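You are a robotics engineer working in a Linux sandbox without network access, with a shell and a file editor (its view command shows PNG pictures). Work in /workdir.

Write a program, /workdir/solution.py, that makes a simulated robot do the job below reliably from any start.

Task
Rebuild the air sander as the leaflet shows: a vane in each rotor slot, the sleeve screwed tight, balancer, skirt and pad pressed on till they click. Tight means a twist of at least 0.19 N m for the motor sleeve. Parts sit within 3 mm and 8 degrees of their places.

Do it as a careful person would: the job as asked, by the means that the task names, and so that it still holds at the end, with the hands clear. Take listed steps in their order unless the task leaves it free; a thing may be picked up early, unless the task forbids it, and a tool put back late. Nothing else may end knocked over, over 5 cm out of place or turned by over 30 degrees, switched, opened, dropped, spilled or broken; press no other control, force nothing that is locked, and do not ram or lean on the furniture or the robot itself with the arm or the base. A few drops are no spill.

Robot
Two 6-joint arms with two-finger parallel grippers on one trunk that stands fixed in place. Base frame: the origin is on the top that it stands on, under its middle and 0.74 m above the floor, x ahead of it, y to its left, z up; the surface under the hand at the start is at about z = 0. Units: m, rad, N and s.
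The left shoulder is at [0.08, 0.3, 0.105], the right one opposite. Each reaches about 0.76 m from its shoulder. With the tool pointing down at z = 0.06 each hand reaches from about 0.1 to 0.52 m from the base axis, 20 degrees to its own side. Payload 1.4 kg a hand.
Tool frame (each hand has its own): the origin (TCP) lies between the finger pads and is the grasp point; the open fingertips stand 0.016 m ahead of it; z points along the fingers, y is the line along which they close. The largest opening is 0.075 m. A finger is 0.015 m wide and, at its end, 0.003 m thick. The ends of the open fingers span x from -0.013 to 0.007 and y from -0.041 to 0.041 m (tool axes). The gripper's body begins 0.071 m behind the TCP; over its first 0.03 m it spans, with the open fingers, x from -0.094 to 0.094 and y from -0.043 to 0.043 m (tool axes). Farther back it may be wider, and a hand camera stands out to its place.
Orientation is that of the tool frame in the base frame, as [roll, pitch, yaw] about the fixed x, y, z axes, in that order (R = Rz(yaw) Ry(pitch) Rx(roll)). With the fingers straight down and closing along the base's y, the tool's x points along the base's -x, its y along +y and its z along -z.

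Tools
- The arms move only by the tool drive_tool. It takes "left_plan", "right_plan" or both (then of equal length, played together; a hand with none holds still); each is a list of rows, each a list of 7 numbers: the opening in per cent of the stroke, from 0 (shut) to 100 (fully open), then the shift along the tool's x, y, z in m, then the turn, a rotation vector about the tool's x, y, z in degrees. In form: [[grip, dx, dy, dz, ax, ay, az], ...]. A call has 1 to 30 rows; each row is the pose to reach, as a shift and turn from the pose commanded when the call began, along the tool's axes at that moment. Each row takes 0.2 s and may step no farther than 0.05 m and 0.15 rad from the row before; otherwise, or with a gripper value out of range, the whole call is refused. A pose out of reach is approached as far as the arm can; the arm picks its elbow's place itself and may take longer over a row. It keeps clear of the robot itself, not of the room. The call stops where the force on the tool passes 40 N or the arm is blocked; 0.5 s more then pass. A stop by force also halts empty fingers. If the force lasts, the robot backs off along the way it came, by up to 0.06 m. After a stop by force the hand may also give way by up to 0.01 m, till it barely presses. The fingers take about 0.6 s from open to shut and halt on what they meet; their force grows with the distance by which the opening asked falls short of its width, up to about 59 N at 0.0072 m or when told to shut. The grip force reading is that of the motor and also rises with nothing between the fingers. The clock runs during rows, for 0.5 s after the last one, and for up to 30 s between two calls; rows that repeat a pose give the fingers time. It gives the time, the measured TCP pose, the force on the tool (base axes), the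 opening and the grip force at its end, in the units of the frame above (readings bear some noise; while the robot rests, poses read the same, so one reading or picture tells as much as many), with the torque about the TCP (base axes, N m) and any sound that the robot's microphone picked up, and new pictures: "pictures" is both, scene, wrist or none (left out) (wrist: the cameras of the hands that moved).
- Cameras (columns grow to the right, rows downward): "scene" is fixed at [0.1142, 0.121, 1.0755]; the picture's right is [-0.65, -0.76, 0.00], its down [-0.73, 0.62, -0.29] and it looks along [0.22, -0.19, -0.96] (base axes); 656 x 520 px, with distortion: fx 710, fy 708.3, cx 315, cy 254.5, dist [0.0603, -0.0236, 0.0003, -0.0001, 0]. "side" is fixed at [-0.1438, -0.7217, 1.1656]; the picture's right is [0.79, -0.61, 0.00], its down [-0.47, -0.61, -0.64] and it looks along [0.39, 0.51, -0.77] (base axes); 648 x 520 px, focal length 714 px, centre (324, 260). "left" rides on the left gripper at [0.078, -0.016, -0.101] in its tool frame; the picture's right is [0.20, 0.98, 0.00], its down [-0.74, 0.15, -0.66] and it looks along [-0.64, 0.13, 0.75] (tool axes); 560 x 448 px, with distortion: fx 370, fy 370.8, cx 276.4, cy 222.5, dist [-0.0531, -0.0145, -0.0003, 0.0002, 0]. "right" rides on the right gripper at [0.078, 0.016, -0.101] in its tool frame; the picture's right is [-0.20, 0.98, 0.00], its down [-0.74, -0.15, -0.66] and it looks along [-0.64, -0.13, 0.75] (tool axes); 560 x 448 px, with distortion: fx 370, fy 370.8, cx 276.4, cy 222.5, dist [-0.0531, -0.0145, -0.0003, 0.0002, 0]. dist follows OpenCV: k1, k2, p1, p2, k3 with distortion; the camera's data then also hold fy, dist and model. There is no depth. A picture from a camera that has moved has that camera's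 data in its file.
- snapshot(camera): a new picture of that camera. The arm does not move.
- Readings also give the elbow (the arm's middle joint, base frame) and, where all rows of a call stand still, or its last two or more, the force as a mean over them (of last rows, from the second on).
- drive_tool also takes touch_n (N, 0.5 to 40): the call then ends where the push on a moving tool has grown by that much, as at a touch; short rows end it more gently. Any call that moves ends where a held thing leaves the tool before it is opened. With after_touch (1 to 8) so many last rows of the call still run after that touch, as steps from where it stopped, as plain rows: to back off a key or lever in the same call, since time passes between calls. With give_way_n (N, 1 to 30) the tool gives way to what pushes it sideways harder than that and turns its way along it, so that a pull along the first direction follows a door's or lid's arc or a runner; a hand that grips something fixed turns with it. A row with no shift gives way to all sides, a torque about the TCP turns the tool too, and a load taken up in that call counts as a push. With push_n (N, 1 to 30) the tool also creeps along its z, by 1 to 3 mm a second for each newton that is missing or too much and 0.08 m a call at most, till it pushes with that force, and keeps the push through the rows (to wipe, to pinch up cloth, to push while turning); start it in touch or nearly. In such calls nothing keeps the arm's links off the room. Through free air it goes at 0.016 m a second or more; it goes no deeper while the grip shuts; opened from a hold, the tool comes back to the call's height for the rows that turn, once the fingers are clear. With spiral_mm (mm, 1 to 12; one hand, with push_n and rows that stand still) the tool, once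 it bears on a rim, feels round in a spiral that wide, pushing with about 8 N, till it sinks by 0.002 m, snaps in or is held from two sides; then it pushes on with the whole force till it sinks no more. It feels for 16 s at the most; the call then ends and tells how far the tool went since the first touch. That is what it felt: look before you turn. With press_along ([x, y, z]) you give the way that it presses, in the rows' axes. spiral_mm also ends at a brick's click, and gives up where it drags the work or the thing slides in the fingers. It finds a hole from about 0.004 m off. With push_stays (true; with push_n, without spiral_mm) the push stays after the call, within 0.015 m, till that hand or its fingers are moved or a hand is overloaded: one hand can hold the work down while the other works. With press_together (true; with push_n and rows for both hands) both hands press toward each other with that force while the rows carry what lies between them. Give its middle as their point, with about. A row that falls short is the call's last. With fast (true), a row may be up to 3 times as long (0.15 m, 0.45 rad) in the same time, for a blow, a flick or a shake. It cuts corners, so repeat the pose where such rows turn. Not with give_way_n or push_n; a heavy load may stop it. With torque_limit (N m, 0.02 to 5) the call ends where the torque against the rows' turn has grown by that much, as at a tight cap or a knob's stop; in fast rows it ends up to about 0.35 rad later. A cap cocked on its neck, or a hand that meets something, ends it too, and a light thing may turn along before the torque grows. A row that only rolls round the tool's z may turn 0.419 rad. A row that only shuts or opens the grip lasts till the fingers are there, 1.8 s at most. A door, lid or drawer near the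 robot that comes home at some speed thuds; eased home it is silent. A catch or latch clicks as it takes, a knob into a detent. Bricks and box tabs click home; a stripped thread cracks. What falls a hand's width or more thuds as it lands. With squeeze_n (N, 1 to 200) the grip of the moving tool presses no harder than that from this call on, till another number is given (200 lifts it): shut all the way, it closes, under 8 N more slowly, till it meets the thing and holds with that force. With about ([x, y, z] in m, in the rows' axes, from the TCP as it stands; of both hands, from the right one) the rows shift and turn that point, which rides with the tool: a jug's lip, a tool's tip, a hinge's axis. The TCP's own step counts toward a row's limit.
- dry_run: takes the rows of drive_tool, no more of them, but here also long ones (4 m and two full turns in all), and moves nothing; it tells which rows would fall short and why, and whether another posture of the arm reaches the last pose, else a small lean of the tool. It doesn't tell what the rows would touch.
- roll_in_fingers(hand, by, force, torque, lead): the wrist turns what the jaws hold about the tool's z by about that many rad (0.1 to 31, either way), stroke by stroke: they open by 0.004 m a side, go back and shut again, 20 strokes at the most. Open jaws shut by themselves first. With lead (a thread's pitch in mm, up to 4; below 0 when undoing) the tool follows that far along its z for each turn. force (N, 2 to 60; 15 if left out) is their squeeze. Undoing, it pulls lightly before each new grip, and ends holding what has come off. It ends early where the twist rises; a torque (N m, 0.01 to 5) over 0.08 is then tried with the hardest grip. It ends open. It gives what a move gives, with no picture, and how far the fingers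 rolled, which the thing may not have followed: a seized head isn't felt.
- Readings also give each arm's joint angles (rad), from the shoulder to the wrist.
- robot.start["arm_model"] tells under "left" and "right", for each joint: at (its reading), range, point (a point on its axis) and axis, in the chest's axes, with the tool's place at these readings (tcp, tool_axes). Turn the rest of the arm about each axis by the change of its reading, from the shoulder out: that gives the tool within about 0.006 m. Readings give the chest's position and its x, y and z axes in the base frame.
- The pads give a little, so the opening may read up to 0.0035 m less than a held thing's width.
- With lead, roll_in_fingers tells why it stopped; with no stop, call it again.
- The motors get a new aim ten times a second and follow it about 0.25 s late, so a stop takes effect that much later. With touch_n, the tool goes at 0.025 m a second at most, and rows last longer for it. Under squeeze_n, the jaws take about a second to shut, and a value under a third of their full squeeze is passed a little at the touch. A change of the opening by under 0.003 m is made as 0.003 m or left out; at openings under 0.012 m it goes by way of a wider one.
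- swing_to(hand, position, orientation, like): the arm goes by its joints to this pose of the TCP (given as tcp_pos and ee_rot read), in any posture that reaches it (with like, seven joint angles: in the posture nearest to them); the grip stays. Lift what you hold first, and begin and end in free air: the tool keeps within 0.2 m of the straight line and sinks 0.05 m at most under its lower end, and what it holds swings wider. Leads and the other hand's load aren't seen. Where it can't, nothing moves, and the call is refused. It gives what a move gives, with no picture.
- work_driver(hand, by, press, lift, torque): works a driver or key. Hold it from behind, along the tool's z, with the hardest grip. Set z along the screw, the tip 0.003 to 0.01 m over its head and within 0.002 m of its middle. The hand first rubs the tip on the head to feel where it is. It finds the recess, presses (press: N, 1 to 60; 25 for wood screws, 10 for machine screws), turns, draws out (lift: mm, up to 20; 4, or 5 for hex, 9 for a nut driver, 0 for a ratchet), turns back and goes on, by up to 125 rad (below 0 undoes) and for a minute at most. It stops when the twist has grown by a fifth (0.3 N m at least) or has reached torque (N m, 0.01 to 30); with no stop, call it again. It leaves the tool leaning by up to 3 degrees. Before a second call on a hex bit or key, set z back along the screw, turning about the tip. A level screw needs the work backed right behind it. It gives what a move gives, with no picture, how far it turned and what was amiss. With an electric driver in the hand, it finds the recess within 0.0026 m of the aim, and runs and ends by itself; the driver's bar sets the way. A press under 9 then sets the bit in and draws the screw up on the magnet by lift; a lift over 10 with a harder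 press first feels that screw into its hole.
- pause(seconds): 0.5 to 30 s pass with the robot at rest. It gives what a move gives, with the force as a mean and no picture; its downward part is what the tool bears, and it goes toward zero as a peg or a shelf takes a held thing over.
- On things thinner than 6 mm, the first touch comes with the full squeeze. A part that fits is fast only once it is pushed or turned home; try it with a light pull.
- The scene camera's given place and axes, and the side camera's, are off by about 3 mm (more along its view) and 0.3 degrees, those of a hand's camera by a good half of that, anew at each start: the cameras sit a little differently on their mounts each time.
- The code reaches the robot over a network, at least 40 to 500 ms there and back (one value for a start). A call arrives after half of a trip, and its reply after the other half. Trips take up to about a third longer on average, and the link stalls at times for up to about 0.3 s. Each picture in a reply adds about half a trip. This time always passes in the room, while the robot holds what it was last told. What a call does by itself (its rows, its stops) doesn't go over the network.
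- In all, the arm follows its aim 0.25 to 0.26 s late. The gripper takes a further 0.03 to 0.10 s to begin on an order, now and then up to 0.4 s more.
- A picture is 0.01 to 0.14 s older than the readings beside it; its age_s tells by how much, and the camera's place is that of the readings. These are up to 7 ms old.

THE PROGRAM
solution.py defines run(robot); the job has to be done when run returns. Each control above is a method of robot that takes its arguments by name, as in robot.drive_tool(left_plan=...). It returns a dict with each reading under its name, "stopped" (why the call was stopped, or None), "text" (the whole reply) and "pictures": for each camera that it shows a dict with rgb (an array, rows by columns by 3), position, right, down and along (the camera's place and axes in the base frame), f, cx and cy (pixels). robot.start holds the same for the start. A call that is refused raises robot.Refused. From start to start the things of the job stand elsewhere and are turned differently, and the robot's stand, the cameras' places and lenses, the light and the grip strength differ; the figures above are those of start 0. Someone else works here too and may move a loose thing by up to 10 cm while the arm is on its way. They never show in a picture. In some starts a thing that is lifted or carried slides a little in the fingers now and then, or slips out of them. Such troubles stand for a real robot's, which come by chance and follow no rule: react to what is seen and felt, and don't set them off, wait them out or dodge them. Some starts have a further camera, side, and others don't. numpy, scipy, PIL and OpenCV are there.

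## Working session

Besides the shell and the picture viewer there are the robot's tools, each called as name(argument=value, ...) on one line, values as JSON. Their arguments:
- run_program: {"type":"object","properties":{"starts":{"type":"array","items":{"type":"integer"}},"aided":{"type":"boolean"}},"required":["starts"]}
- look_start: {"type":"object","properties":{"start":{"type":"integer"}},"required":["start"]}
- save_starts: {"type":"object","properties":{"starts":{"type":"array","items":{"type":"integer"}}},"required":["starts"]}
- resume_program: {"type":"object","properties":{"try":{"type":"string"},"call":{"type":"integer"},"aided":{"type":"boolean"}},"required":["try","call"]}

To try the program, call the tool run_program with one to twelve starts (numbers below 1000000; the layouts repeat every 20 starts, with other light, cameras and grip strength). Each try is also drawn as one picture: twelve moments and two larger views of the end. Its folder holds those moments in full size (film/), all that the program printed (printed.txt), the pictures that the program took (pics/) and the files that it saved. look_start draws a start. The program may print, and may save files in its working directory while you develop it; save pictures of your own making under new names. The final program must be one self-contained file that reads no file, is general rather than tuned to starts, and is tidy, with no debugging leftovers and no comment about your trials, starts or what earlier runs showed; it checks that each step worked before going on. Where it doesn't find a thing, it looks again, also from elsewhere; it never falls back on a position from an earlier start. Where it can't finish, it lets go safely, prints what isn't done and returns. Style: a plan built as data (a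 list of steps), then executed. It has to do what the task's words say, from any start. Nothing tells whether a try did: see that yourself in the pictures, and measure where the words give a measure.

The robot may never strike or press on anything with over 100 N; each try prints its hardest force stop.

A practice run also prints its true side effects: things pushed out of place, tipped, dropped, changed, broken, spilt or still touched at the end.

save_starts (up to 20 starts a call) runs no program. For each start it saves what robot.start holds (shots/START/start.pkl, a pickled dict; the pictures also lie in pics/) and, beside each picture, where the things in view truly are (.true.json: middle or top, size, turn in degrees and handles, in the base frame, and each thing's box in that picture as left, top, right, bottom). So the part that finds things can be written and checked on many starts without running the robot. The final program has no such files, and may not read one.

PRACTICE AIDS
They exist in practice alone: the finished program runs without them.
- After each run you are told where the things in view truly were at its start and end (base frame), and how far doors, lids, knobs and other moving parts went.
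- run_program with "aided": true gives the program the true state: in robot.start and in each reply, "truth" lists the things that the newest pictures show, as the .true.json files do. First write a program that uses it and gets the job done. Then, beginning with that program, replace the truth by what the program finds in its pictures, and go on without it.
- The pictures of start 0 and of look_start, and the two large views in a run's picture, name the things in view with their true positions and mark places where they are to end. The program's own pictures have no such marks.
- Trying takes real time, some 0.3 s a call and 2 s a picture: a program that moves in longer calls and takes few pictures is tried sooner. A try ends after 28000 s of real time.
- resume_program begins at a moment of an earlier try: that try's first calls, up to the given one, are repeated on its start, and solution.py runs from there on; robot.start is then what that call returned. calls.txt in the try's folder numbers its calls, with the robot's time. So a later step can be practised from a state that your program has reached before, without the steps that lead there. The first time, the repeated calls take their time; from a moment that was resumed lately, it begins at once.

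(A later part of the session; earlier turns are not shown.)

```bash
cd /workdir; ls; ls src dev; wc -l src/*.py dev/*.py; cat src/a_base.py src/b_vis.py
```

```text
__pycache__
dev
pics
runs
shots
solution.py
src
start0
v
dev:
a1.py
a2.py
a3.py
a4.py
a5.py
a6.py
a7.py
a8.py
a9.py
b1.py
cal.pkl
dbg.py
dv.py
dw.py
geo.py
kin.py
mk
mont.py
t.py
vis.py
x1.py
x2.py
x3.py
x4.py
x5.py
x6.py
xlib.py

src:
a_base.py
b_vis.py
c_models.py
d_chain.py
e_arm.py
f_cell.py
   74 src/a_base.py
  326 src/b_vis.py
   85 src/c_models.py
   66 src/d_chain.py
  169 src/e_arm.py
  140 src/f_cell.py
   23 dev/a1.py
   18 dev/a2.py
   28 dev/a3.py
   16 dev/a4.py
   15 dev/a5.py
   29 dev/a6.py
   36 dev/a7.py
   16 dev/a8.py
   34 dev/a9.py
   40 dev/b1.py
   34 dev/dbg.py
   70 dev/dv.py
   38 dev/dw.py
   21 dev/geo.py
   45 dev/kin.py
   27 dev/mont.py
    5 dev/t.py
  255 dev/vis.py
   35 dev/x1.py
   44 dev/x2.py
   32 dev/x3.py
   39 dev/x4.py
   34 dev/x5.py
   53 dev/x6.py
   13 dev/xlib.py
 1860 total
import functools

import cv2
import numpy as np
from scipy.spatial import ConvexHull
from scipy.spatial.transform import Rotation

MM = 0.001
DEG = np.pi / 180
UP = np.array([0.0, 0.0, 1.0])
HANDS = ("left", "right")


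# ---------------------------------------------------------------- poses

def rot(vector):
    return cv2.Rodrigues(np.array(vector, float))[0]


def rotvec(R):
    return Rotation.from_matrix(R).as_rotvec()


def unit(v):
    return np.asarray(v, float) / max(np.linalg.norm(v), 1e-12)


def pose(R, p=(0, 0, 0)):
    T = np.eye(4)
    T[:3, :3], T[:3, 3] = R, p
    return T


def shift(x=0.0, y=0.0, z=0.0):
    return pose(np.eye(3), [x, y, z])


def turn(x=0.0, y=0.0, z=0.0):
    return pose(rot([x, y, z]))


def inv(T):
    return pose(T[:3, :3].T, -T[:3, :3].T @ T[:3, 3])


def apply(T, points):
    return np.asarray(points) @ T[:3, :3].T + T[:3, 3]


def moved(T, twist, about):
    """The pose shifted by twist[:3] and turned by twist[3:] about a point."""
    R = rot(twist[3:])
    return pose(R, about + twist[:3] - R @ about) @ T


def twist_to(goal, T, about):
    """The twist that moved() needs to bring T to the goal."""
    D = goal @ inv(T)
    return np.r_[apply(D, about) - about, rotvec(D[:3, :3])]


def skew(v):
    return np.cross(np.eye(3), v)


def wrap(angle, period=2 * np.pi):
    return (angle + period / 2) % period - period / 2


def tool_axes(heading, lean=0.0, roll=0.0):
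    """The fingers down, then leaning toward the heading, then rolled about themselves."""
    return rot([0, 0, heading]) @ rot([0, -lean, 0]) @ np.diag([-1.0, 1, -1]) @ rot([0, 0, roll])


# ---------------------------------------------------------------- solids

class Lathe:
    """A turned solid. The profile runs anticlockwise through (radius, height, mark) in mm.

    The mark says when a ring shows in a picture: "c" also as a crease, "-" never, else as an outline."""

    def __init__(self, profile, place=np.eye(4), step=2.0):
        self.place, self.back = place, inv(place)
        self.rz = np.array([p[:2] for p in profile], float) * MM
        marks = [p[2] if len(p) > 2 else "o" for p in profile]
        self.run = np.roll(self.rz, -1, 0) - self.rz
        length = np.linalg.norm(self.run, axis=1)
        self.normal = np.c_[self.run[:, 1], -self.run[:, 0]] / length[:, None]
        self.real = self.rz[:, 0] + np.roll(self.rz[:, 0], -1) > 0
        self.middle = apply(place, [0, 0, (self.rz[:, 1].max() + self.rz[:, 1].min()) / 2])
        self.reach = np.hypot(self.rz[:, 0].max(), np.ptp(self.rz[:, 1]) / 2)
        ring, angle, wall, share = [], [], [], []
        for i, mark in enumerate(marks):
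            if self.rz[i, 0] > 0:
                n = int(np.clip(round(6.28 * self.rz[i, 0] / MM / step / 8), 2, 9)) * 8
                ring += [i] * n
                angle += list(np.arange(n) * 2 * np.pi / n)
            if self.real[i] and self.normal[i, 0] > 0.2 and length[i] > 1.9 * MM and mark != "-":
                n = max(1, round(length[i] / MM / step))
                wall += [i] * n
                share += list((np.arange(n) + 0.5) / n)
        ring, c, s = np.array(ring), np.cos(angle), np.sin(angle)
        points = np.c_[self.rz[ring, 0] * c, self.rz[ring, 0] * s, self.rz[ring, 1]]
        faces = [np.c_[n[:, 0] * c, n[:, 0] * s, n[:, 1]] for n in (self.normal[ring - 1], self.normal[ring])]
        marks = np.array(marks)[ring]
        self.cloud = apply(place, points)
        self.rows = np.stack([points, np.c_[-s, c, 0 * c]] + faces, 1)[marks != "-"]
        self.creases = marks[marks != "-"] == "c"
        self.wall, self.share = np.array(wall * 2, int), np.array(share * 2)
        self.side = np.repeat([1.0, -1.0], len(wall))

    def edges(self, eye):
        """The points, tangents and outward normals (0 on a crease) of the edges that face the eye."""
        e = apply(self.back, eye)
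        rims = facing(self.rows, self.creases, e)
        r, z = (self.rz[self.wall] + self.run[self.wall] * self.share[:, None]).T
        nr, nz = self.normal[self.wall].T
        cosine = (r - nz * (e[2] - z) / nr) / max(np.hypot(e[0], e[1]), 1e-6)
        angle = np.arctan2(e[1], e[0]) + self.side * np.arccos(np.clip(cosine, -1, 1))
        c, s = np.cos(angle), np.sin(angle)
        walls = np.stack([np.c_[r * c, r * s, z], np.c_[-nz * c, -nz * s, nr], np.c_[nr * c, nr * s, nz]], 1)
        rows = np.r_[rims, walls[np.abs(cosine) < 1]] @ self.place[:3, :3].T
        rows[:, 0] += self.place[:3, 3]
        return rows

    def hides(self, points, eye):
        p, e = apply(self.back, points), apply(self.back, eye)
        d = (e - p) / np.linalg.norm(e - p, axis=1)[:, None]
        (nr, nz), start, run = self.normal[self.real].T, self.rz[self.real], self.run[self.real]
        h = nr * start[:, 0] + nz * start[:, 1] - nz * p[:, 2:]
        g = -nz * d[:, 2:]
        a = nr ** 2 * (d[:, :2] ** 2).sum(1)[:, None] - g * g
        b = nr ** 2 * (d[:, :2] * p[:, :2]).sum(1)[:, None] - g * h
        disc = b * b - a * (nr ** 2 * (p[:, :2] ** 2).sum(1)[:, None] - h * h)
        hit = np.zeros(len(p), bool)
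        for sign in (1, -1):
            s = (-b + sign * np.sqrt(np.maximum(disc, 0))) / np.where(np.abs(a) < 1e-12, 1e-12, a)
            r = np.hypot(p[:, :1] + s * d[:, :1], p[:, 1:2] + s * d[:, 1:2]) - start[:, 0]
            z = p[:, 2:] + s * d[:, 2:] - start[:, 1]
            along = (r * run[:, 0] + z * run[:, 1]) / (run ** 2).sum(1)
            on_face = (along >= 0) & (along <= 1) & (np.abs(r * nr + z * nz) < 1e-5)
            hit |= ((disc > -1e-14) & (s > 0.8 * MM) & on_face).any(1)
        return hit

    def distance(self, points):
        p = apply(self.back, points)
        start, run = self.rz[self.real], self.run[self.real]
        r, z = np.hypot(p[:, :1], p[:, 1:2]) - start[:, 0], p[:, 2:] - start[:, 1]
        along = np.clip((r * run[:, 0] + z * run[:, 1]) / (run ** 2).sum(1), 0, 1)
        crossing = ((z > 0) != (z > run[:, 1])) & ((z * run[:, 0] - r * run[:, 1]) * run[:, 1] > 0)
        return np.hypot(r - along * run[:, 0], z - along * run[:, 1]).min(1) * (1 - 2 * (crossing.sum(1) % 2))


class Block:
    """A convex solid with the given corners in mm. use(a, b) picks the edges that show in pictures."""

    def __init__(self, corners, step=4.0, creases=False, grown=0.0, use=lambda a, b: True):
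        corners = np.array(corners, float)
        hull = ConvexHull(corners * MM)
        self.planes = np.unique(hull.equations.round(7), axis=0) - [0, 0, 0, grown * MM]
        self.middle = (corners.max(0) + corners.min(0)) / 2 * MM
        self.reach = np.linalg.norm(corners * MM - self.middle, axis=1).max() + grown * MM
        self.creases, rows, cloud = creases, [], list(corners * MM)
        for i, (face, others) in enumerate(zip(hull.simplices, hull.neighbors)):
            for k, j in enumerate(others):
                a, b = corners[np.sort(np.delete(face, k))]
                f, g = hull.equations[[i, j], :3]
                if i < j and f @ g < 0.99:
                    n = max(1, int(np.linalg.norm(b - a) / step))
                    points = (a + (b - a) * (np.arange(n)[:, None] + 1) / (n + 1)) * MM
                    cloud += list(points)
                    rows += [(p, unit(b - a), f, g) for p in points] if use(a, b) else []
        self.rows, self.cloud = np.array(rows).reshape(-1, 4, 3), np.array(cloud)

    def edges(self, eye):
        return facing(self.rows, self.creases, eye)

    def hides(self, points, eye):
        far = np.linalg.norm(eye - points, axis=1)
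        rate = (eye - points) / far[:, None] @ self.planes[:, :3].T
        s = -(points @ self.planes[:, :3].T + self.planes[:, 3]) / np.where(np.abs(rate) < 1e-9, 1e-9, rate)
        enter = np.maximum(np.where(rate < 0, s, -9).max(1), 0)
        return np.minimum(np.where(rate >= 0, s, 9).min(1), far) - enter > 0.3 * MM

    def distance(self, points):
        return (points @ self.planes[:, :3].T + self.planes[:, 3]).max(1)


def unseen(a, b):
    return False


def box(x0, x1, y0, y1, z0, z1, **options):
    return Block([(x, y, z) for x in (x0, x1) for y in (y0, y1) for z in (z0, z1)], **options)


def facing(rows, creases, eye):
    """Of edge points (place, tangent and the normals of both faces), those that the eye sees as an edge."""
    p, t, f, g = rows.transpose(1, 0, 2)
    a, b = ((eye - p) * f).sum(1) > 0, ((eye - p) * g).sum(1) > 0
    return np.stack([p, t, (f + g) * (a != b)[:, None]], 1)[(a != b) | (a & b & creases)]


def hidden(points, eye, bodies):
    """Which points the bodies, each a list of solids with its pose, hide from the eye."""
    out = np.zeros(len(points), bool)
    for solids, T in bodies:
        back = inv(T)
        p, e = apply(back, points), apply(back, eye)
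        d = (p - e) / np.linalg.norm(p - e, axis=1)[:, None]
        for solid in solids:
            to = solid.middle - e
            near = ~out & (to @ to - (d @ to) ** 2 < solid.reach ** 2)
            if near.any():
                out[near] = solid.hides(p[near], e)
    return out


def clearance(solids, T, bodies, enough=0.02):
    """The least distance between the solids at a pose and the bodies, as far as it is under enough."""
    middles, reaches = np.array([s.middle for s in solids]), np.array([s.reach for s in solids])
    for others, P in bodies:
        there = inv(P) @ T
        back, places = inv(there), apply(there, middles)
        for other in others:
            if (np.linalg.norm(places - other.middle, axis=1) - reaches).min() - other.reach < enough:
                for i in np.flatnonzero(other.distance(places) - reaches < enough):
                    enough = min(enough, other.distance(apply(there, solids[i].cloud)).min(),
                                 solids[i].distance(apply(back, other.cloud)).min())
    return enough


# ---------------------------------------------------------------- pictures

class View:
    """A picture with its camera's lens and pose, and the bodies that stood in the way when it was taken."""

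    def __init__(self, picture):
        self.rgb = picture["rgb"]
        self.smooth = cv2.GaussianBlur(self.rgb.astype(np.float32), (0, 0), 0.7)
        u, _, v = np.linalg.svd(np.c_[picture["right"], picture["down"], picture["along"]])
        self.T = pose(u @ v, picture["position"])
        self.f = np.array([picture["f"], picture.get("fy", picture["f"])])
        self.c = np.array([picture["cx"], picture["cy"]])
        self.dist = np.array(picture.get("dist", np.zeros(5)), float)
        self.screens, self.maps = [], {}

    @property
    def eye(self):
        return self.T[:3, 3]

    def project(self, points):
        X = (np.asarray(points) - self.eye) @ self.T[:3, :3]
        xy = X[..., :2] / np.maximum(X[..., 2:], 1e-3)
        x, y = xy[..., 0], xy[..., 1]
        k1, k2, p1, p2, k3 = self.dist
        r2 = np.minimum(x * x + y * y, 1.5)
        bend = np.stack([2 * p1 * x * y + p2 * (r2 + 2 * x * x), p1 * (r2 + 2 * y * y) + 2 * p2 * x * y], -1)
        return (xy * (1 + r2 * (k1 + r2 * (k2 + r2 * k3)))[..., None] + bend) * self.f + self.c

    def inside(self, uv, border=3):
        return ((uv > border) & (uv < np.array(self.rgb.shape[1::-1]) - 1 - border)).all(-1)

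    def rays(self, uv):
        lens = np.array([[self.f[0], 0, self.c[0]], [0, self.f[1], self.c[1]], [0, 0, 1]])
        xy = cv2.undistortPoints(np.array(uv, float).reshape(-1, 1, 2), lens, self.dist)[:, 0]
        return np.c_[xy, np.ones(len(xy))] @ self.T[:3, :3].T

    def on_level(self, uv, z):
        d = self.rays(uv)
        return self.eye + d * ((z - self.eye[2]) / np.minimum(d[:, 2], -1e-6))[:, None]

    def sample(self, uv, image=None):
        uv = np.asarray(uv, np.float32)
        image = self.smooth if image is None else image
        return cv2.remap(image, uv[..., 0], uv[..., 1], cv2.INTER_LINEAR, borderMode=cv2.BORDER_REPLICATE)

    def outline(self, solids, T, others=()):
        """The edge points of a body that show: places, pixels and normals in the picture (outward, on an outline)."""
        eye = apply(inv(T), self.eye)
        rows = np.concatenate([s.edges(eye) for s in solids]) @ T[:3, :3].T
        rows[:, 0] += T[:3, 3]
        rows = rows[self.inside(self.project(rows[:, 0]))]
        p, t, out = rows[~hidden(rows[:, 0], self.eye, [(solids, T), *others, *self.screens])].transpose(1, 0, 2)
        uv = self.project(p)
        along = self.project(p + t * 1e-4) - uv
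        normal = np.c_[along[:, 1], -along[:, 0]] / np.maximum(np.linalg.norm(along, axis=1), 1e-9)[:, None]
        outward = ((self.project(p + out * 1e-4) - uv) * normal).sum(1)
        return p, uv, normal * np.where(outward < 0, -1, 1)[:, None]

    def slopes(self, p, uv, about):
        """How the pixels of points move for a shift and for a turn about a point."""
        grad = np.stack([self.project(p + d) - uv for d in np.eye(3) * 1e-5], -1) * 1e5
        return np.concatenate([grad, np.cross((p - about)[:, None], grad)], -1)

    def match(self, uv, normal, spread):
        """For each edge point, the offset to the likeliest edge in the picture and that edge's strength."""
        reach = int(2.5 * spread + 2.5)
        offsets = np.arange(-reach, reach + 0.1, 0.5)
        line = uv[:, None] + normal[:, None] * offsets[None, :, None]
        along = np.c_[-normal[:, 1], normal[:, 0]][:, None] * 1.3
        colour = (self.sample(line - along) + self.sample(line) + self.sample(line + along)) / 3
        g = np.linalg.norm(colour[:, 2:] - colour[:, :-2], axis=2)
        left, mid, right = g[:, :-2], g[:, 1:-1], g[:, 2:]
        strength = edge_strength(mid)
        score = strength * ((mid >= left) & (mid > right)) * np.exp(-0.5 * (offsets[2:-2] / (1.3 * spread)) ** 2)
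        i, k = np.arange(len(uv)), score.argmax(1)
        a, b, c = left[i, k], mid[i, k], right[i, k]
        offset = offsets[2:-2][k] + 0.25 * (a - c) / np.minimum(a - 2 * b + c, -1e-6)
        return np.where(score[i, k] > 0, offset, 0), strength[i, k] * (score[i, k] > 0)

    def edge_maps(self, blur):
        """How near each pixel lies to a strong edge, for eight directions of the edge's normal."""
        if not self.maps:
            gx, gy = [cv2.Sobel(self.smooth, -1, *d, scale=0.125) for d in ((1, 0), (0, 1))]
            xx, yy, xy = [cv2.transform(a, np.ones((1, 3))) for a in (gx * gx, gy * gy, gx * gy)]
            g, angle = np.sqrt(xx + yy), 0.5 * np.arctan2(2 * xy, xx - yy)
            v, u = np.indices(g.shape, dtype=np.float32)
            sides = [cv2.remap(g, u + s * np.cos(angle), v + s * np.sin(angle), cv2.INTER_LINEAR) for s in (-1, 1)]
            thin = edge_strength(g) * (g >= sides[0]) * (g > sides[1]) * (g > 5)
            self.maps[0] = [thin * np.maximum(0, 1 - (wrap(angle - k * np.pi / 8, np.pi) / 0.5) ** 2) for k in range(8)]
        if blur not in self.maps:
            spread = [cv2.GaussianBlur(m, (0, 0), blur) for m in self.maps[0]]
            self.maps[blur] = (np.minimum(np.array(spread) * 2.5 * blur, 0.8) * 255).astype(np.uint8)
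        return self.maps[blur]


def edge_strength(step):
    return np.minimum(step ** 2 / (step ** 2 + 10.0 ** 2) * np.sqrt(np.sqrt(step + 10)) / 2.7, 1)


def spread_of(shifts, turns, R=np.eye(3)):
    """The covariance of a pose with these standard deviations along and about the axes R."""
    axes = np.kron(np.eye(2), R)
    return axes @ np.diag(np.r_[np.broadcast_to(shifts, 3), np.broadcast_to(turns, 3)] ** 2) @ axes.T


def search(views, solids, T, prior, about, others, count):
    """Poses within the prior at which many of a body's edges lie on edges in the pictures, the best first."""
    root, seen = np.linalg.cholesky(prior), []
    for view in views:
        p, uv, normal = view.outline(solids, T, others)
        keep = np.linspace(0, len(p) - 1, min(len(p), 150)).astype(int)
        if len(p):
            p, uv, normal = p[keep], uv[keep], normal[keep]
            sector = np.rint(np.arctan2(normal[:, 1], normal[:, 0]) * 8 / np.pi).astype(int) % 8
            seen.append((view, uv, sector, view.slopes(p, uv, about) @ root, normal))
    if not seen:
        return []
    across = np.concatenate([np.einsum("ni,nij->nj", normal, J) for *_, J, normal in seen])
    gains, axes = np.linalg.eigh(across.T @ across / len(across))
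    pixels = np.sqrt(np.maximum(gains, 1e-9))
    random = np.random.default_rng(0)
    samples = np.r_[np.zeros((1, 6)), random.normal(size=(3000, 6)) * 1.3]
    blurs = [b for b in (6, 3) if b < pixels.max() * 0.8] + [1.5, 1.5]
    for blur in blurs:
        score = 0
        for view, uv, sector, J, _ in seen:
            maps = view.edge_maps(blur)
            u, v = [np.clip(uv[:, i] + 0.5 + (samples @ axes.T) @ J[:, i].T, 0, maps.shape[2 - i] - 1).astype(int) for i in (0, 1)]
            score = score + maps[sector, v, u].sum(1, dtype=int) / (255 * len(across))
        score, best = score - 0.004 * (samples ** 2).sum(1), []
        while len(best) < 12 and score.max() > -1:
            best.append(samples[score.argmax()])
            score[np.linalg.norm((samples - best[-1]) * pixels, axis=1) < 1.2 * blur] = -2
        steps = random.normal(size=(len(best), 150, 6)) * np.minimum(0.5 * blur / pixels, 0.7)
        steps[:, 0] = 0
        samples = (np.array(best)[:, None] + steps).reshape(-1, 6)
    return [moved(T, root @ axes @ s, about) for s in best[:count]]


class Fit:
    """A body's pose in some pictures, the share of its edges that bear it out, and its covariance about a point."""

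    def __init__(self, views, solids, T, prior, about, others=(), start=None, spreads=(2, 1.4, 1, 0.7)):
        info = np.linalg.inv(prior)
        self.T = T if start is None else start
        for spread in spreads:
            off = twist_to(self.T, T, about)
            H, b, support, self.count = info.copy(), -info @ off, 0.0, 0
            for view in views:
                p, uv, normal = view.outline(solids, self.T, others)
                if len(p):
                    offset, weight = view.match(uv, normal, spread)
                    J = np.einsum("ni,nij->nj", normal, view.slopes(p, uv, about))
                    w = weight / (1 + (offset / spread) ** 2) / (1.0 + 0.25 * spread ** 2)
                    H, b = H + J.T * w @ J, b + J.T @ (w * offset)
                    support += (weight * np.exp(-0.5 * (offset / 0.8) ** 2)).sum()
                    self.count += len(p)
            self.T = moved(self.T, np.linalg.solve(H, b), about)
        self.cov, self.quality = np.linalg.inv(H), support / max(self.count, 1)
        self.score = support / (self.count + 5) - 0.003 * off @ info @ off


def locate(views, solids, T, prior, about, others=(), tries=3):
    """The best fit of a body that is thought to be at T, give or take the prior."""
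    starts = search(views, solids, T, prior, about, others, tries) or [T]
    return max((Fit(views, solids, T, prior, about, others, start) for start in starts), key=lambda fit: fit.score)
```

```bash
cd /workdir; cat src/c_models.py src/d_chain.py src/e_arm.py
```

```text
# ---------------------------------------------------------------- the hand, the work station and the parts

MOUNT = {"left": pose(rot(np.radians([-34.35, -27.92, 74.68])), [0.0775, -0.0157, -0.1012]),
         "right": pose(rot(np.radians([-29.48, -36.2, 96.83])), [0.0775, 0.0157, -0.1013])}
STROKE = 0.075


@functools.lru_cache(128)
def fingers(gap, grown=0.0):
    """The two fingers in the tool frame, for an opening in mm."""
    def section(side, z, back, inner, outer):
        return [(x, side * (gap / 2 + y), z) for x, y in ((8.4, inner), (8.4, outer), (back, inner), (back, inner + 1))]

    def lengthwise(a, b):
        return abs(a[2] - b[2]) > 5

    solids = []
    for side in (1, -1):
        tip, knee = section(side, 11.2, -4.4, -1.2, 1.65), section(side, -14.9, -26.9, -0.05, 6.25)
        waist, root = section(side, -43.4, -51.6, 1.2, 18.1), section(side, -70, -75, 2.4, 29)
        solids += [Block(tip + knee, 1.5, grown=grown, use=lambda a, b: lengthwise(a, b) or min(a[2], b[2]) > 0),
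                   Block(knee + waist, 2.5, grown=grown, use=lengthwise), Block(waist + root, 8, grown=grown, use=unseen)]
    return solids


PALM = [box(-60, 22, -72, 72, -110, -68, step=15, use=unseen), box(-94, 12, -72, 72, -110, -62, step=15, use=unseen)]
WRIST = [box(-88, 0, -44, 44, -215, -110, step=15, use=unseen), box(0, 104, -42, 42, -150, -104, step=15, use=unseen),
         box(70, 104, -42, 42, -110, -86, step=15, use=unseen)]

BOARD_TOP = 0.012
ALONG_HANDLE = pose(rot([np.pi / 2, 0, 0]), [0, 0, 0.0519])
STATION = [
    box(-155, 165, -365, 355, 0, 12, step=12, use=lambda a, b: min(a[2], b[2]) > 0),
    box(-65, 65, -90, 70, 14.4, 25.2),
    Lathe([(0, 25, "-"), (31, 25, "-"), (31, 45, "-"), (30.5, 52), (29.8, 57), (29.1, 62), (26, 66, "-"), (22, 67.5, "-"), (0, 67.5, "-")]),
    Lathe([(0, 67.5, "-"), (23.55, 67.9), (23.55, 79.4), (22.85, 80.1), (21.5, 80.1, "-"), (20.5, 79, "-"), (20.5, 74, "-"), (0, 74, "-")]),
    Lathe([(31, 25, "-"), (38, 25, "-"), (38, 48, "-"), (31, 48, "-")]),
    Lathe([(0, 20, "-"), (11.6, 20, "-"), (11.6, 40), (11.6, 66), (0, 66, "-")], ALONG_HANDLE),
    Lathe([(0, 66, "-"), (5.85, 66), (5.85, 94), (0, 94, "-")], ALONG_HANDLE),
    box(38, 70, -14, 14, 36, 49, use=unseen),
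    box(10, 60, 130, 180, 12, 23.6, creases=True),
    box(93.4, 117.5, 121.5, 318, 12, 18.4, step=6, creases=True)]
ROOM = [box(-900, 900, -1200, 1200, -50, 0, step=999, use=unseen),
        Block([(x, y, z) for x, z in ((168, 0), (420, 0), (420, 275), (345, 275)) for y in (-330, 330)], 999, use=unseen)]

SLOTS = 5
SLOT_PITCH = 2 * np.pi / SLOTS


def sector(inner, outer, z0, z1, **options):
    """A slice of a disc with the given (radius, angle) corners inside and outside."""
    return Block([(r * np.cos(a), r * np.sin(a), z) for r, a in inner + outer for z in (z0, z1)], 1.5, True, **options)


def rotor_solids():
    def shows(a, b):
        return a[2] == b[2] or abs(wrap(np.arctan2(a[1], a[0]), SLOT_PITCH)) < 0.2

    half = np.arcsin(1.9 / 14)
    lobes = [sector([(3.2, a + SLOT_PITCH / 2)], [(14, a + b) for b in np.linspace(half, SLOT_PITCH - half, 5)], 10, 30, use=shows)
             for a in np.arange(SLOTS) * SLOT_PITCH]
    return lobes + [Lathe([(0, 0, "-"), (4, 0), (4.8, 0.8), (4.8, 10, "-"), (4.9, 30), (4.9, 55.2, "c"), (4.1, 56), (0, 56, "-")])]


def balancer_solids():
    def shows(a, b):
        return max(np.hypot(*a[:2]), np.hypot(*b[:2])) > 12

    weight = sector([(9, np.pi - 1.05), (9, np.pi + 1.05)], [(16.5, np.pi + a) for a in np.linspace(-1.05, 1.05, 7)], 0.5, 12, use=shows)
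    return [Lathe([(5, 0, "-"), (10, 0), (10, 11, "c"), (9, 12), (0, 12, "-"), (0, 9, "-"), (5, 9, "-")]), weight,
            Lathe([(0, 12, "-"), (4.8, 12), (4.8, 19.2, "c"), (4, 20), (0, 20, "-")], shift(2.5 * MM))]


SHAPES = {
    "rear plate": [Lathe([(0, 0, "-"), (20, 0), (20, 15, "c"), (16.8, 15, "-"), (16.8, 17, "c"), (5.8, 17), (5.1, 16.2), (5.1, 6, "-"), (0, 6, "-")])],
    "rotor": rotor_solids(),
    "cylinder": [Lathe([(17.4, 0), (20, 0), (20, 22, "c"), (17.4, 22, "c")])],
    "vane": [box(-5, 5, -1.5, 1.5, 0, 20, step=1.0, creases=True)],
    "front plate": [Lathe([(5.3, 0), (20, 0), (20, 11, "c"), (6.2, 11), (5.3, 10.2)])],
    "sleeve": [Lathe([(24, 0, "-"), (27.5, 0), (27.5, 47.5, "c"), (25, 47.5, "-"), (25, 55), (11.5, 55, "c"), (11.5, 52, "-"), (24, 52, "-")])],
    "balancer": balancer_solids(),
    "skirt": [Lathe([(25.1, 0), (28.5, 0), (28.5, 17.5, "c"), (25.1, 17.5, "c")])],
    "pad": [Lathe([(5, 0, "-"), (17.5, 0), (17.5, 11.6, "-"), (25, 11.6), (25, 22, "c"), (0, 22, "-"), (0, 8, "-"), (5, 8, "-")])]}


# ---------------------------------------------------------------- arms

JOINTS = [0, 1, 3, 4, 5, 6]


class Chain:
    """The kinematics of one arm as its motors read. Works on single postures and on stacks of them."""

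    def __init__(self, start, hand):
        model = start["arm_model"][hand]
        chest = pose(np.array(start["chest axes"]).T, start["chest position"])
        self.at, self.range = np.array(model["at"])[JOINTS], np.array(model["range"])[JOINTS]
        self.point = apply(chest, np.array(model["point"])[JOINTS])
        self.axis = np.array([unit(chest[:3, :3] @ model["axis"][j]) for j in JOINTS])
        u, _, v = np.linalg.svd(np.array(model["tool_axes"]).T)
        self.tool = chest @ pose(u @ v, model["tcp"])
        self.screws = np.zeros((6, 4, 4))
        for screw, axis, point in zip(self.screws, self.axis, self.point):
            screw[:3, :3], screw[:3, 3] = skew(axis), np.cross(point, axis)

    def links(self, q):
        """The tool's pose, and a point and the direction of each joint's axis."""
        angle = (np.asarray(q) - self.at)[..., None, None]
        steps = np.eye(4) + np.sin(angle) * self.screws + (1 - np.cos(angle)) * (self.screws @ self.screws)
        T, points, axes = np.eye(4), [], []
        for i in range(6):
            T = T @ steps[..., i, :, :]
            points.append(T[..., :3, :3] @ self.point[i] + T[..., :3, 3])
            axes.append(T[..., :3, :3] @ self.axis[i])
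        return T @ self.tool, np.stack(points, -2), np.stack(axes, -2)

    def forward(self, q):
        return self.links(q)[0]

    def jacobian(self, q, point=None):
        T, points, axes = self.links(q)
        point = T[..., None, :3, 3] if point is None else point
        return T, np.concatenate([np.cross(axes, point - points), axes], -1).swapaxes(-1, -2)

    def inverse(self, goal, q=None):
        """The joint angles for a tool pose, and how far they stay inside their ranges (negative: no such posture)."""
        if q is None:
            q = np.tile(self.at, goal.shape[:-2] + (1,))
            to, now = goal[..., :2, 3] - self.point[0, :2], self.tool[:2, 3] - self.point[0, :2]
            q[..., 0] += (np.arctan2(to[..., 1], to[..., 0]) - np.arctan2(now[1], now[0])) * self.axis[0, 2]
            twist = self.forward(q)[..., :3, :3].swapaxes(-1, -2) @ goal[..., :3, :3]
            spin = np.arctan2(twist[..., 1, 0] - twist[..., 0, 1], twist[..., 0, 0] + twist[..., 1, 1])
            q[..., 5] += spin * np.sign(self.axis[5] @ self.tool[:3, 2])
        q = q + np.zeros(goal.shape[:-2] + (6,))
        for _ in range(25):
            T, J = self.jacobian(q)
            error = np.concatenate([goal[..., :3, 3] - T[..., :3, 3], rotvec(goal[..., :3, :3] @ T[..., :3, :3].swapaxes(-1, -2))], -1)
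            miss = np.abs(error).max(-1)
            if miss.max() < 1e-6:
                break
            Jt = J.swapaxes(-1, -2)
            step = np.linalg.solve(Jt @ J + 1e-5 * np.eye(6), Jt @ error[..., None])[..., 0]
            q = q + step / np.maximum(1, np.abs(step).max(-1, keepdims=True) / 0.4)
        middle = self.range.mean(1)
        q = middle + wrap(q - middle)
        return q, np.where(miss < 1e-4, self.margin(q), -9.0)

    def margin(self, q):
        return np.minimum(q - self.range[:, 0], self.range[:, 1] - q).min(-1)


STIFFNESS = np.array([80.0, 80, 80, 5, 5, 5])
LAG = np.array([[7.5, 16, 13, 17, 14.5, 16], [-7.5, -19, -19, -17, -14.5, -16]]) * 1e-3
SLACK = np.array([3, 1, 1, 1, 2, 1]) * 1e-3
JITTER = np.array([3.5, 2.5, 2.5, 2.2, 2.2, 2.2]) * 1e-3
ROW_SHIFT, ROW_TURN, ROWS = 0.047, 0.14, 30


class Failed(Exception):
    """A step, or one try at it, did not work."""


class Arm:
    """One arm: what its motors aim at, how they lag, and what the pictures have shown of its true pose."""

    def __init__(self, cell, hand):
        self.cell, self.hand, self.chain = cell, hand, Chain(cell.robot.start, hand)
        self.side = 1 if hand == "left" else -1
        self.q = self.aim = None
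        self.lag, self.slack = LAG.copy(), np.zeros(6)
        self.base, self.tip, self.local, self.mount = np.eye(4), np.eye(4), np.eye(4), MOUNT[hand]
        self.offset, self.play = np.zeros(6), -np.array([3, 0, 0, 0, 2, 1]) * 1e-3
        self.cov = np.diag(np.r_[[0.02] * 6, [0.003] * 6, [0.005] * 3, [0.05] * 3, [0.005] * 3, [0.01] * 3] ** 2)
        self.opening, self.gap, self.load, self.hold = STROKE, STROKE, None, None

    def read(self, reply):
        R = Rotation.from_euler("xyz", reply[self.hand + "_ee_rot"]).as_matrix()
        q, _ = self.chain.inverse(pose(R, reply[self.hand + "_tcp_pos"]), np.array(reply[self.hand + "_joint angles"])[JOINTS])
        if self.q is not None:
            step = q - self.q
            self.slack = np.clip(self.slack + np.where(np.abs(step) > 0.002, step, 0) / SLACK, -1, 1)
        self.q, self.gap = q, reply[self.hand + "_finger_gap"]

    # Where the tool truly is, in the station's frame.

    def model(self, q):
        return self.base @ self.chain.forward(q + self.offset + self.play * self.slack) @ self.tip

    def pose(self, q=None):
        return self.local @ self.model(self.q if q is None else q)

    def posture(self, T, near=None):
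        """The joint readings at which the tool has a pose, and their margin to the joints' ends."""
        extra = self.offset + self.play * self.slack
        q, margin = self.chain.inverse(inv(self.local @ self.base) @ T @ inv(self.tip), None if near is None else near + extra)
        return q - extra, np.where(margin > -9, self.chain.margin(q - extra), margin)

    def jacobian(self, point, q=None):
        q = self.q if q is None else q
        _, J = self.chain.jacobian(q + self.offset, apply(inv(self.base), point))
        return np.kron(np.eye(2), self.base[:3, :3]) @ J

    @property
    def foot(self):
        return apply(self.base, self.chain.point[0])

    def heading(self, point):
        return np.arctan2(*(point - self.foot)[1::-1])

    def camera(self):
        """The camera's pose by the model, its covariance, and how it changes with the model's numbers."""
        T = self.model(self.q)
        eye = apply(T, self.mount[:3, 3])
        J, lever = self.jacobian(eye), [np.block([[np.eye(3), -skew(eye - p)], [np.zeros((3, 3)), np.eye(3)]]) for p in (T[:3, 3], self.foot)]
        slopes = np.hstack([J, J * self.slack, lever[0] @ np.kron(np.eye(2), T[:3, :3]), lever[1]])
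        return T @ self.mount, slopes @ self.cov @ slopes.T + spread_of(0.6 * MM, 0.0025), slopes

    def learn(self, seen, cov):
        """Takes in the camera's pose as a picture shows it."""
        T, prior, slopes = self.camera()
        gain = self.cov @ slopes.T @ np.linalg.inv(prior)
        change = gain @ twist_to(seen, T, T[:3, 3])
        self.cov = self.cov - gain @ (prior - cov) @ gain.T
        self.offset, self.play = self.offset + change[:6], self.play + change[6:12]
        self.tip = self.tip @ pose(rot(change[15:18]), change[12:15])
        self.base = moved(self.base, change[18:], self.foot)
        self.local = seen @ inv(self.model(self.q) @ self.mount)

    # What the arm takes up.

    def bodies(self, q=None, grown=0.0):
        T = self.pose(q)
        return [(fingers(round(max(self.gap, 0) / MM * 2) / 2, grown) + PALM + WRIST, T)]

    def limbs(self, q=None):
        """Points along the arm from the elbow to the palm."""
        q = self.q if q is None else q
        T, points, _ = self.chain.links(q + self.offset)
        line = apply(self.base, np.r_[points[2:5], [apply(T, [-0.03, 0, -0.13])]])
        return np.concatenate([np.linspace(a, b, 5) for a, b in zip(line, line[1:])])

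    # Moving.

    def send(self, aims, **options):
        """Has the motors aim at these postures one row after another."""
        steps = [self.aim]
        for aim in np.clip(aims, *self.chain.range.T):
            a, b = self.chain.forward(np.array([steps[-1], aim]))
            size = max(np.linalg.norm(b[:3, 3] - a[:3, 3]) / ROW_SHIFT, np.linalg.norm(rotvec(a[:3, :3].T @ b[:3, :3])) / ROW_TURN)
            steps += list(np.linspace(steps[-1], aim, 2 if size < 1 else int(size * 1.1) + 2)[1:])
        for first in range(1, len(steps), ROWS):
            chunk = np.array(steps[first:first + ROWS])
            rows = inv(self.chain.forward(self.aim)) @ self.chain.forward(chunk)
            plan = np.c_[np.full(len(rows), self.opening / STROKE * 100), rows[:, :3, 3], rotvec(rows[:, :3, :3]) / DEG]
            reply = self.cell.call("drive_tool", pictures="none", **{self.hand + "_plan": plan.tolist()}, **options)
            self.aim = chunk[-1]
            if reply["stopped"]:
                self.swing(self.q)
                raise Failed(f"the {self.hand} arm was stopped: {reply['stopped']}")

    def swing(self, q):
        T = self.chain.forward(q)
        self.cell.call("swing_to", hand=self.hand, position=T[:3, 3].tolist(), orientation=Rotation.from_matrix(T[:3, :3]).as_euler("xyz").tolist())
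        self.aim = q

    def follow(self, path, wait=2, preload=0.0, free=True):
        """Moves through the postures, aiming ahead of each joint by its friction. preload adds to the aim."""
        path, start = np.array(path), self.q
        aims, lead = [], np.tile(self.lag.mean(0), (1, 1))[0]
        for step, q, extra in zip(np.diff(np.r_[[start], path], axis=0), path, np.zeros(path.shape) + preload):
            lead = np.where(step > 1e-4, self.lag[0], np.where(step < -1e-4, self.lag[1], lead))
            aims.append(q + lead + extra)
        self.send(aims + aims[-1:] * wait)
        if free:
            for way, lags in zip((1, -1), self.lag):
                ran = (lead == lags) & (way * (self.q - start) > 0.006)
                lags += 0.25 * ran * np.clip(path[-1] - self.q, -0.006, 0.006)
            self.lag = np.clip(self.lag, LAG - 0.009, LAG + 0.009)

    def line(self, goal, step=0.012, start=None):
        """The postures along a straight line to a pose."""
        T, near = self.pose(start), self.q if start is None else start
        twist = twist_to(goal, T, T[:3, 3])
        n = int(max(np.linalg.norm(twist[:3]) / step, np.linalg.norm(twist[3:]) / 0.1)) + 1
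        path, margin = self.posture(np.array([moved(T, twist * (k + 1) / n, T[:3, 3]) for k in range(n)]), near)
        if margin.min() < -0.02:
            raise Failed(f"the {self.hand} arm cannot reach there")
        return path

    def slide(self, goal, step=0.012):
        self.follow(self.line(goal, step))

    def best_step(self, twist, point, weights):
        """The joint step for a small twist of a point. Each joint that moves adds jitter, so few are used."""
        J, wanted = weights @ self.jacobian(point), weights @ twist
        best = wanted @ wanted, np.zeros(6)
        for choice in range(1, 64):
            used = [j for j in range(6) if choice >> j & 1]
            step = np.zeros(6)
            step[used] = np.linalg.solve(J[:, used].T @ J[:, used] + 30 * np.eye(len(used)), J[:, used].T @ wanted)
            cost = ((J @ step - wanted) ** 2).sum() + ((J[:, used] * JITTER[used]) ** 2).sum() * 0.5
            if cost < best[0] and self.chain.margin(self.q + step) > 0:
                best = cost, step
        return best[1]

    def settle(self, goal, point, spread, tries=5):
        """Nudges the tool until it is at the goal within the spread, a covariance about the point."""
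        weights = np.linalg.cholesky(np.linalg.inv(spread)).T
        for _ in range(tries):
            twist = twist_to(goal, self.pose(), point)
            step = self.best_step(twist, point, weights)
            if np.linalg.norm(weights @ twist) < 1 or not step.any():
                break
            self.follow([self.q + step])

    def set_opening(self, opening, squeeze=None):
        self.opening = opening
        self.send([self.q + self.lag.mean(0)] * 2, **({} if squeeze is None else {"squeeze_n": squeeze}))
```

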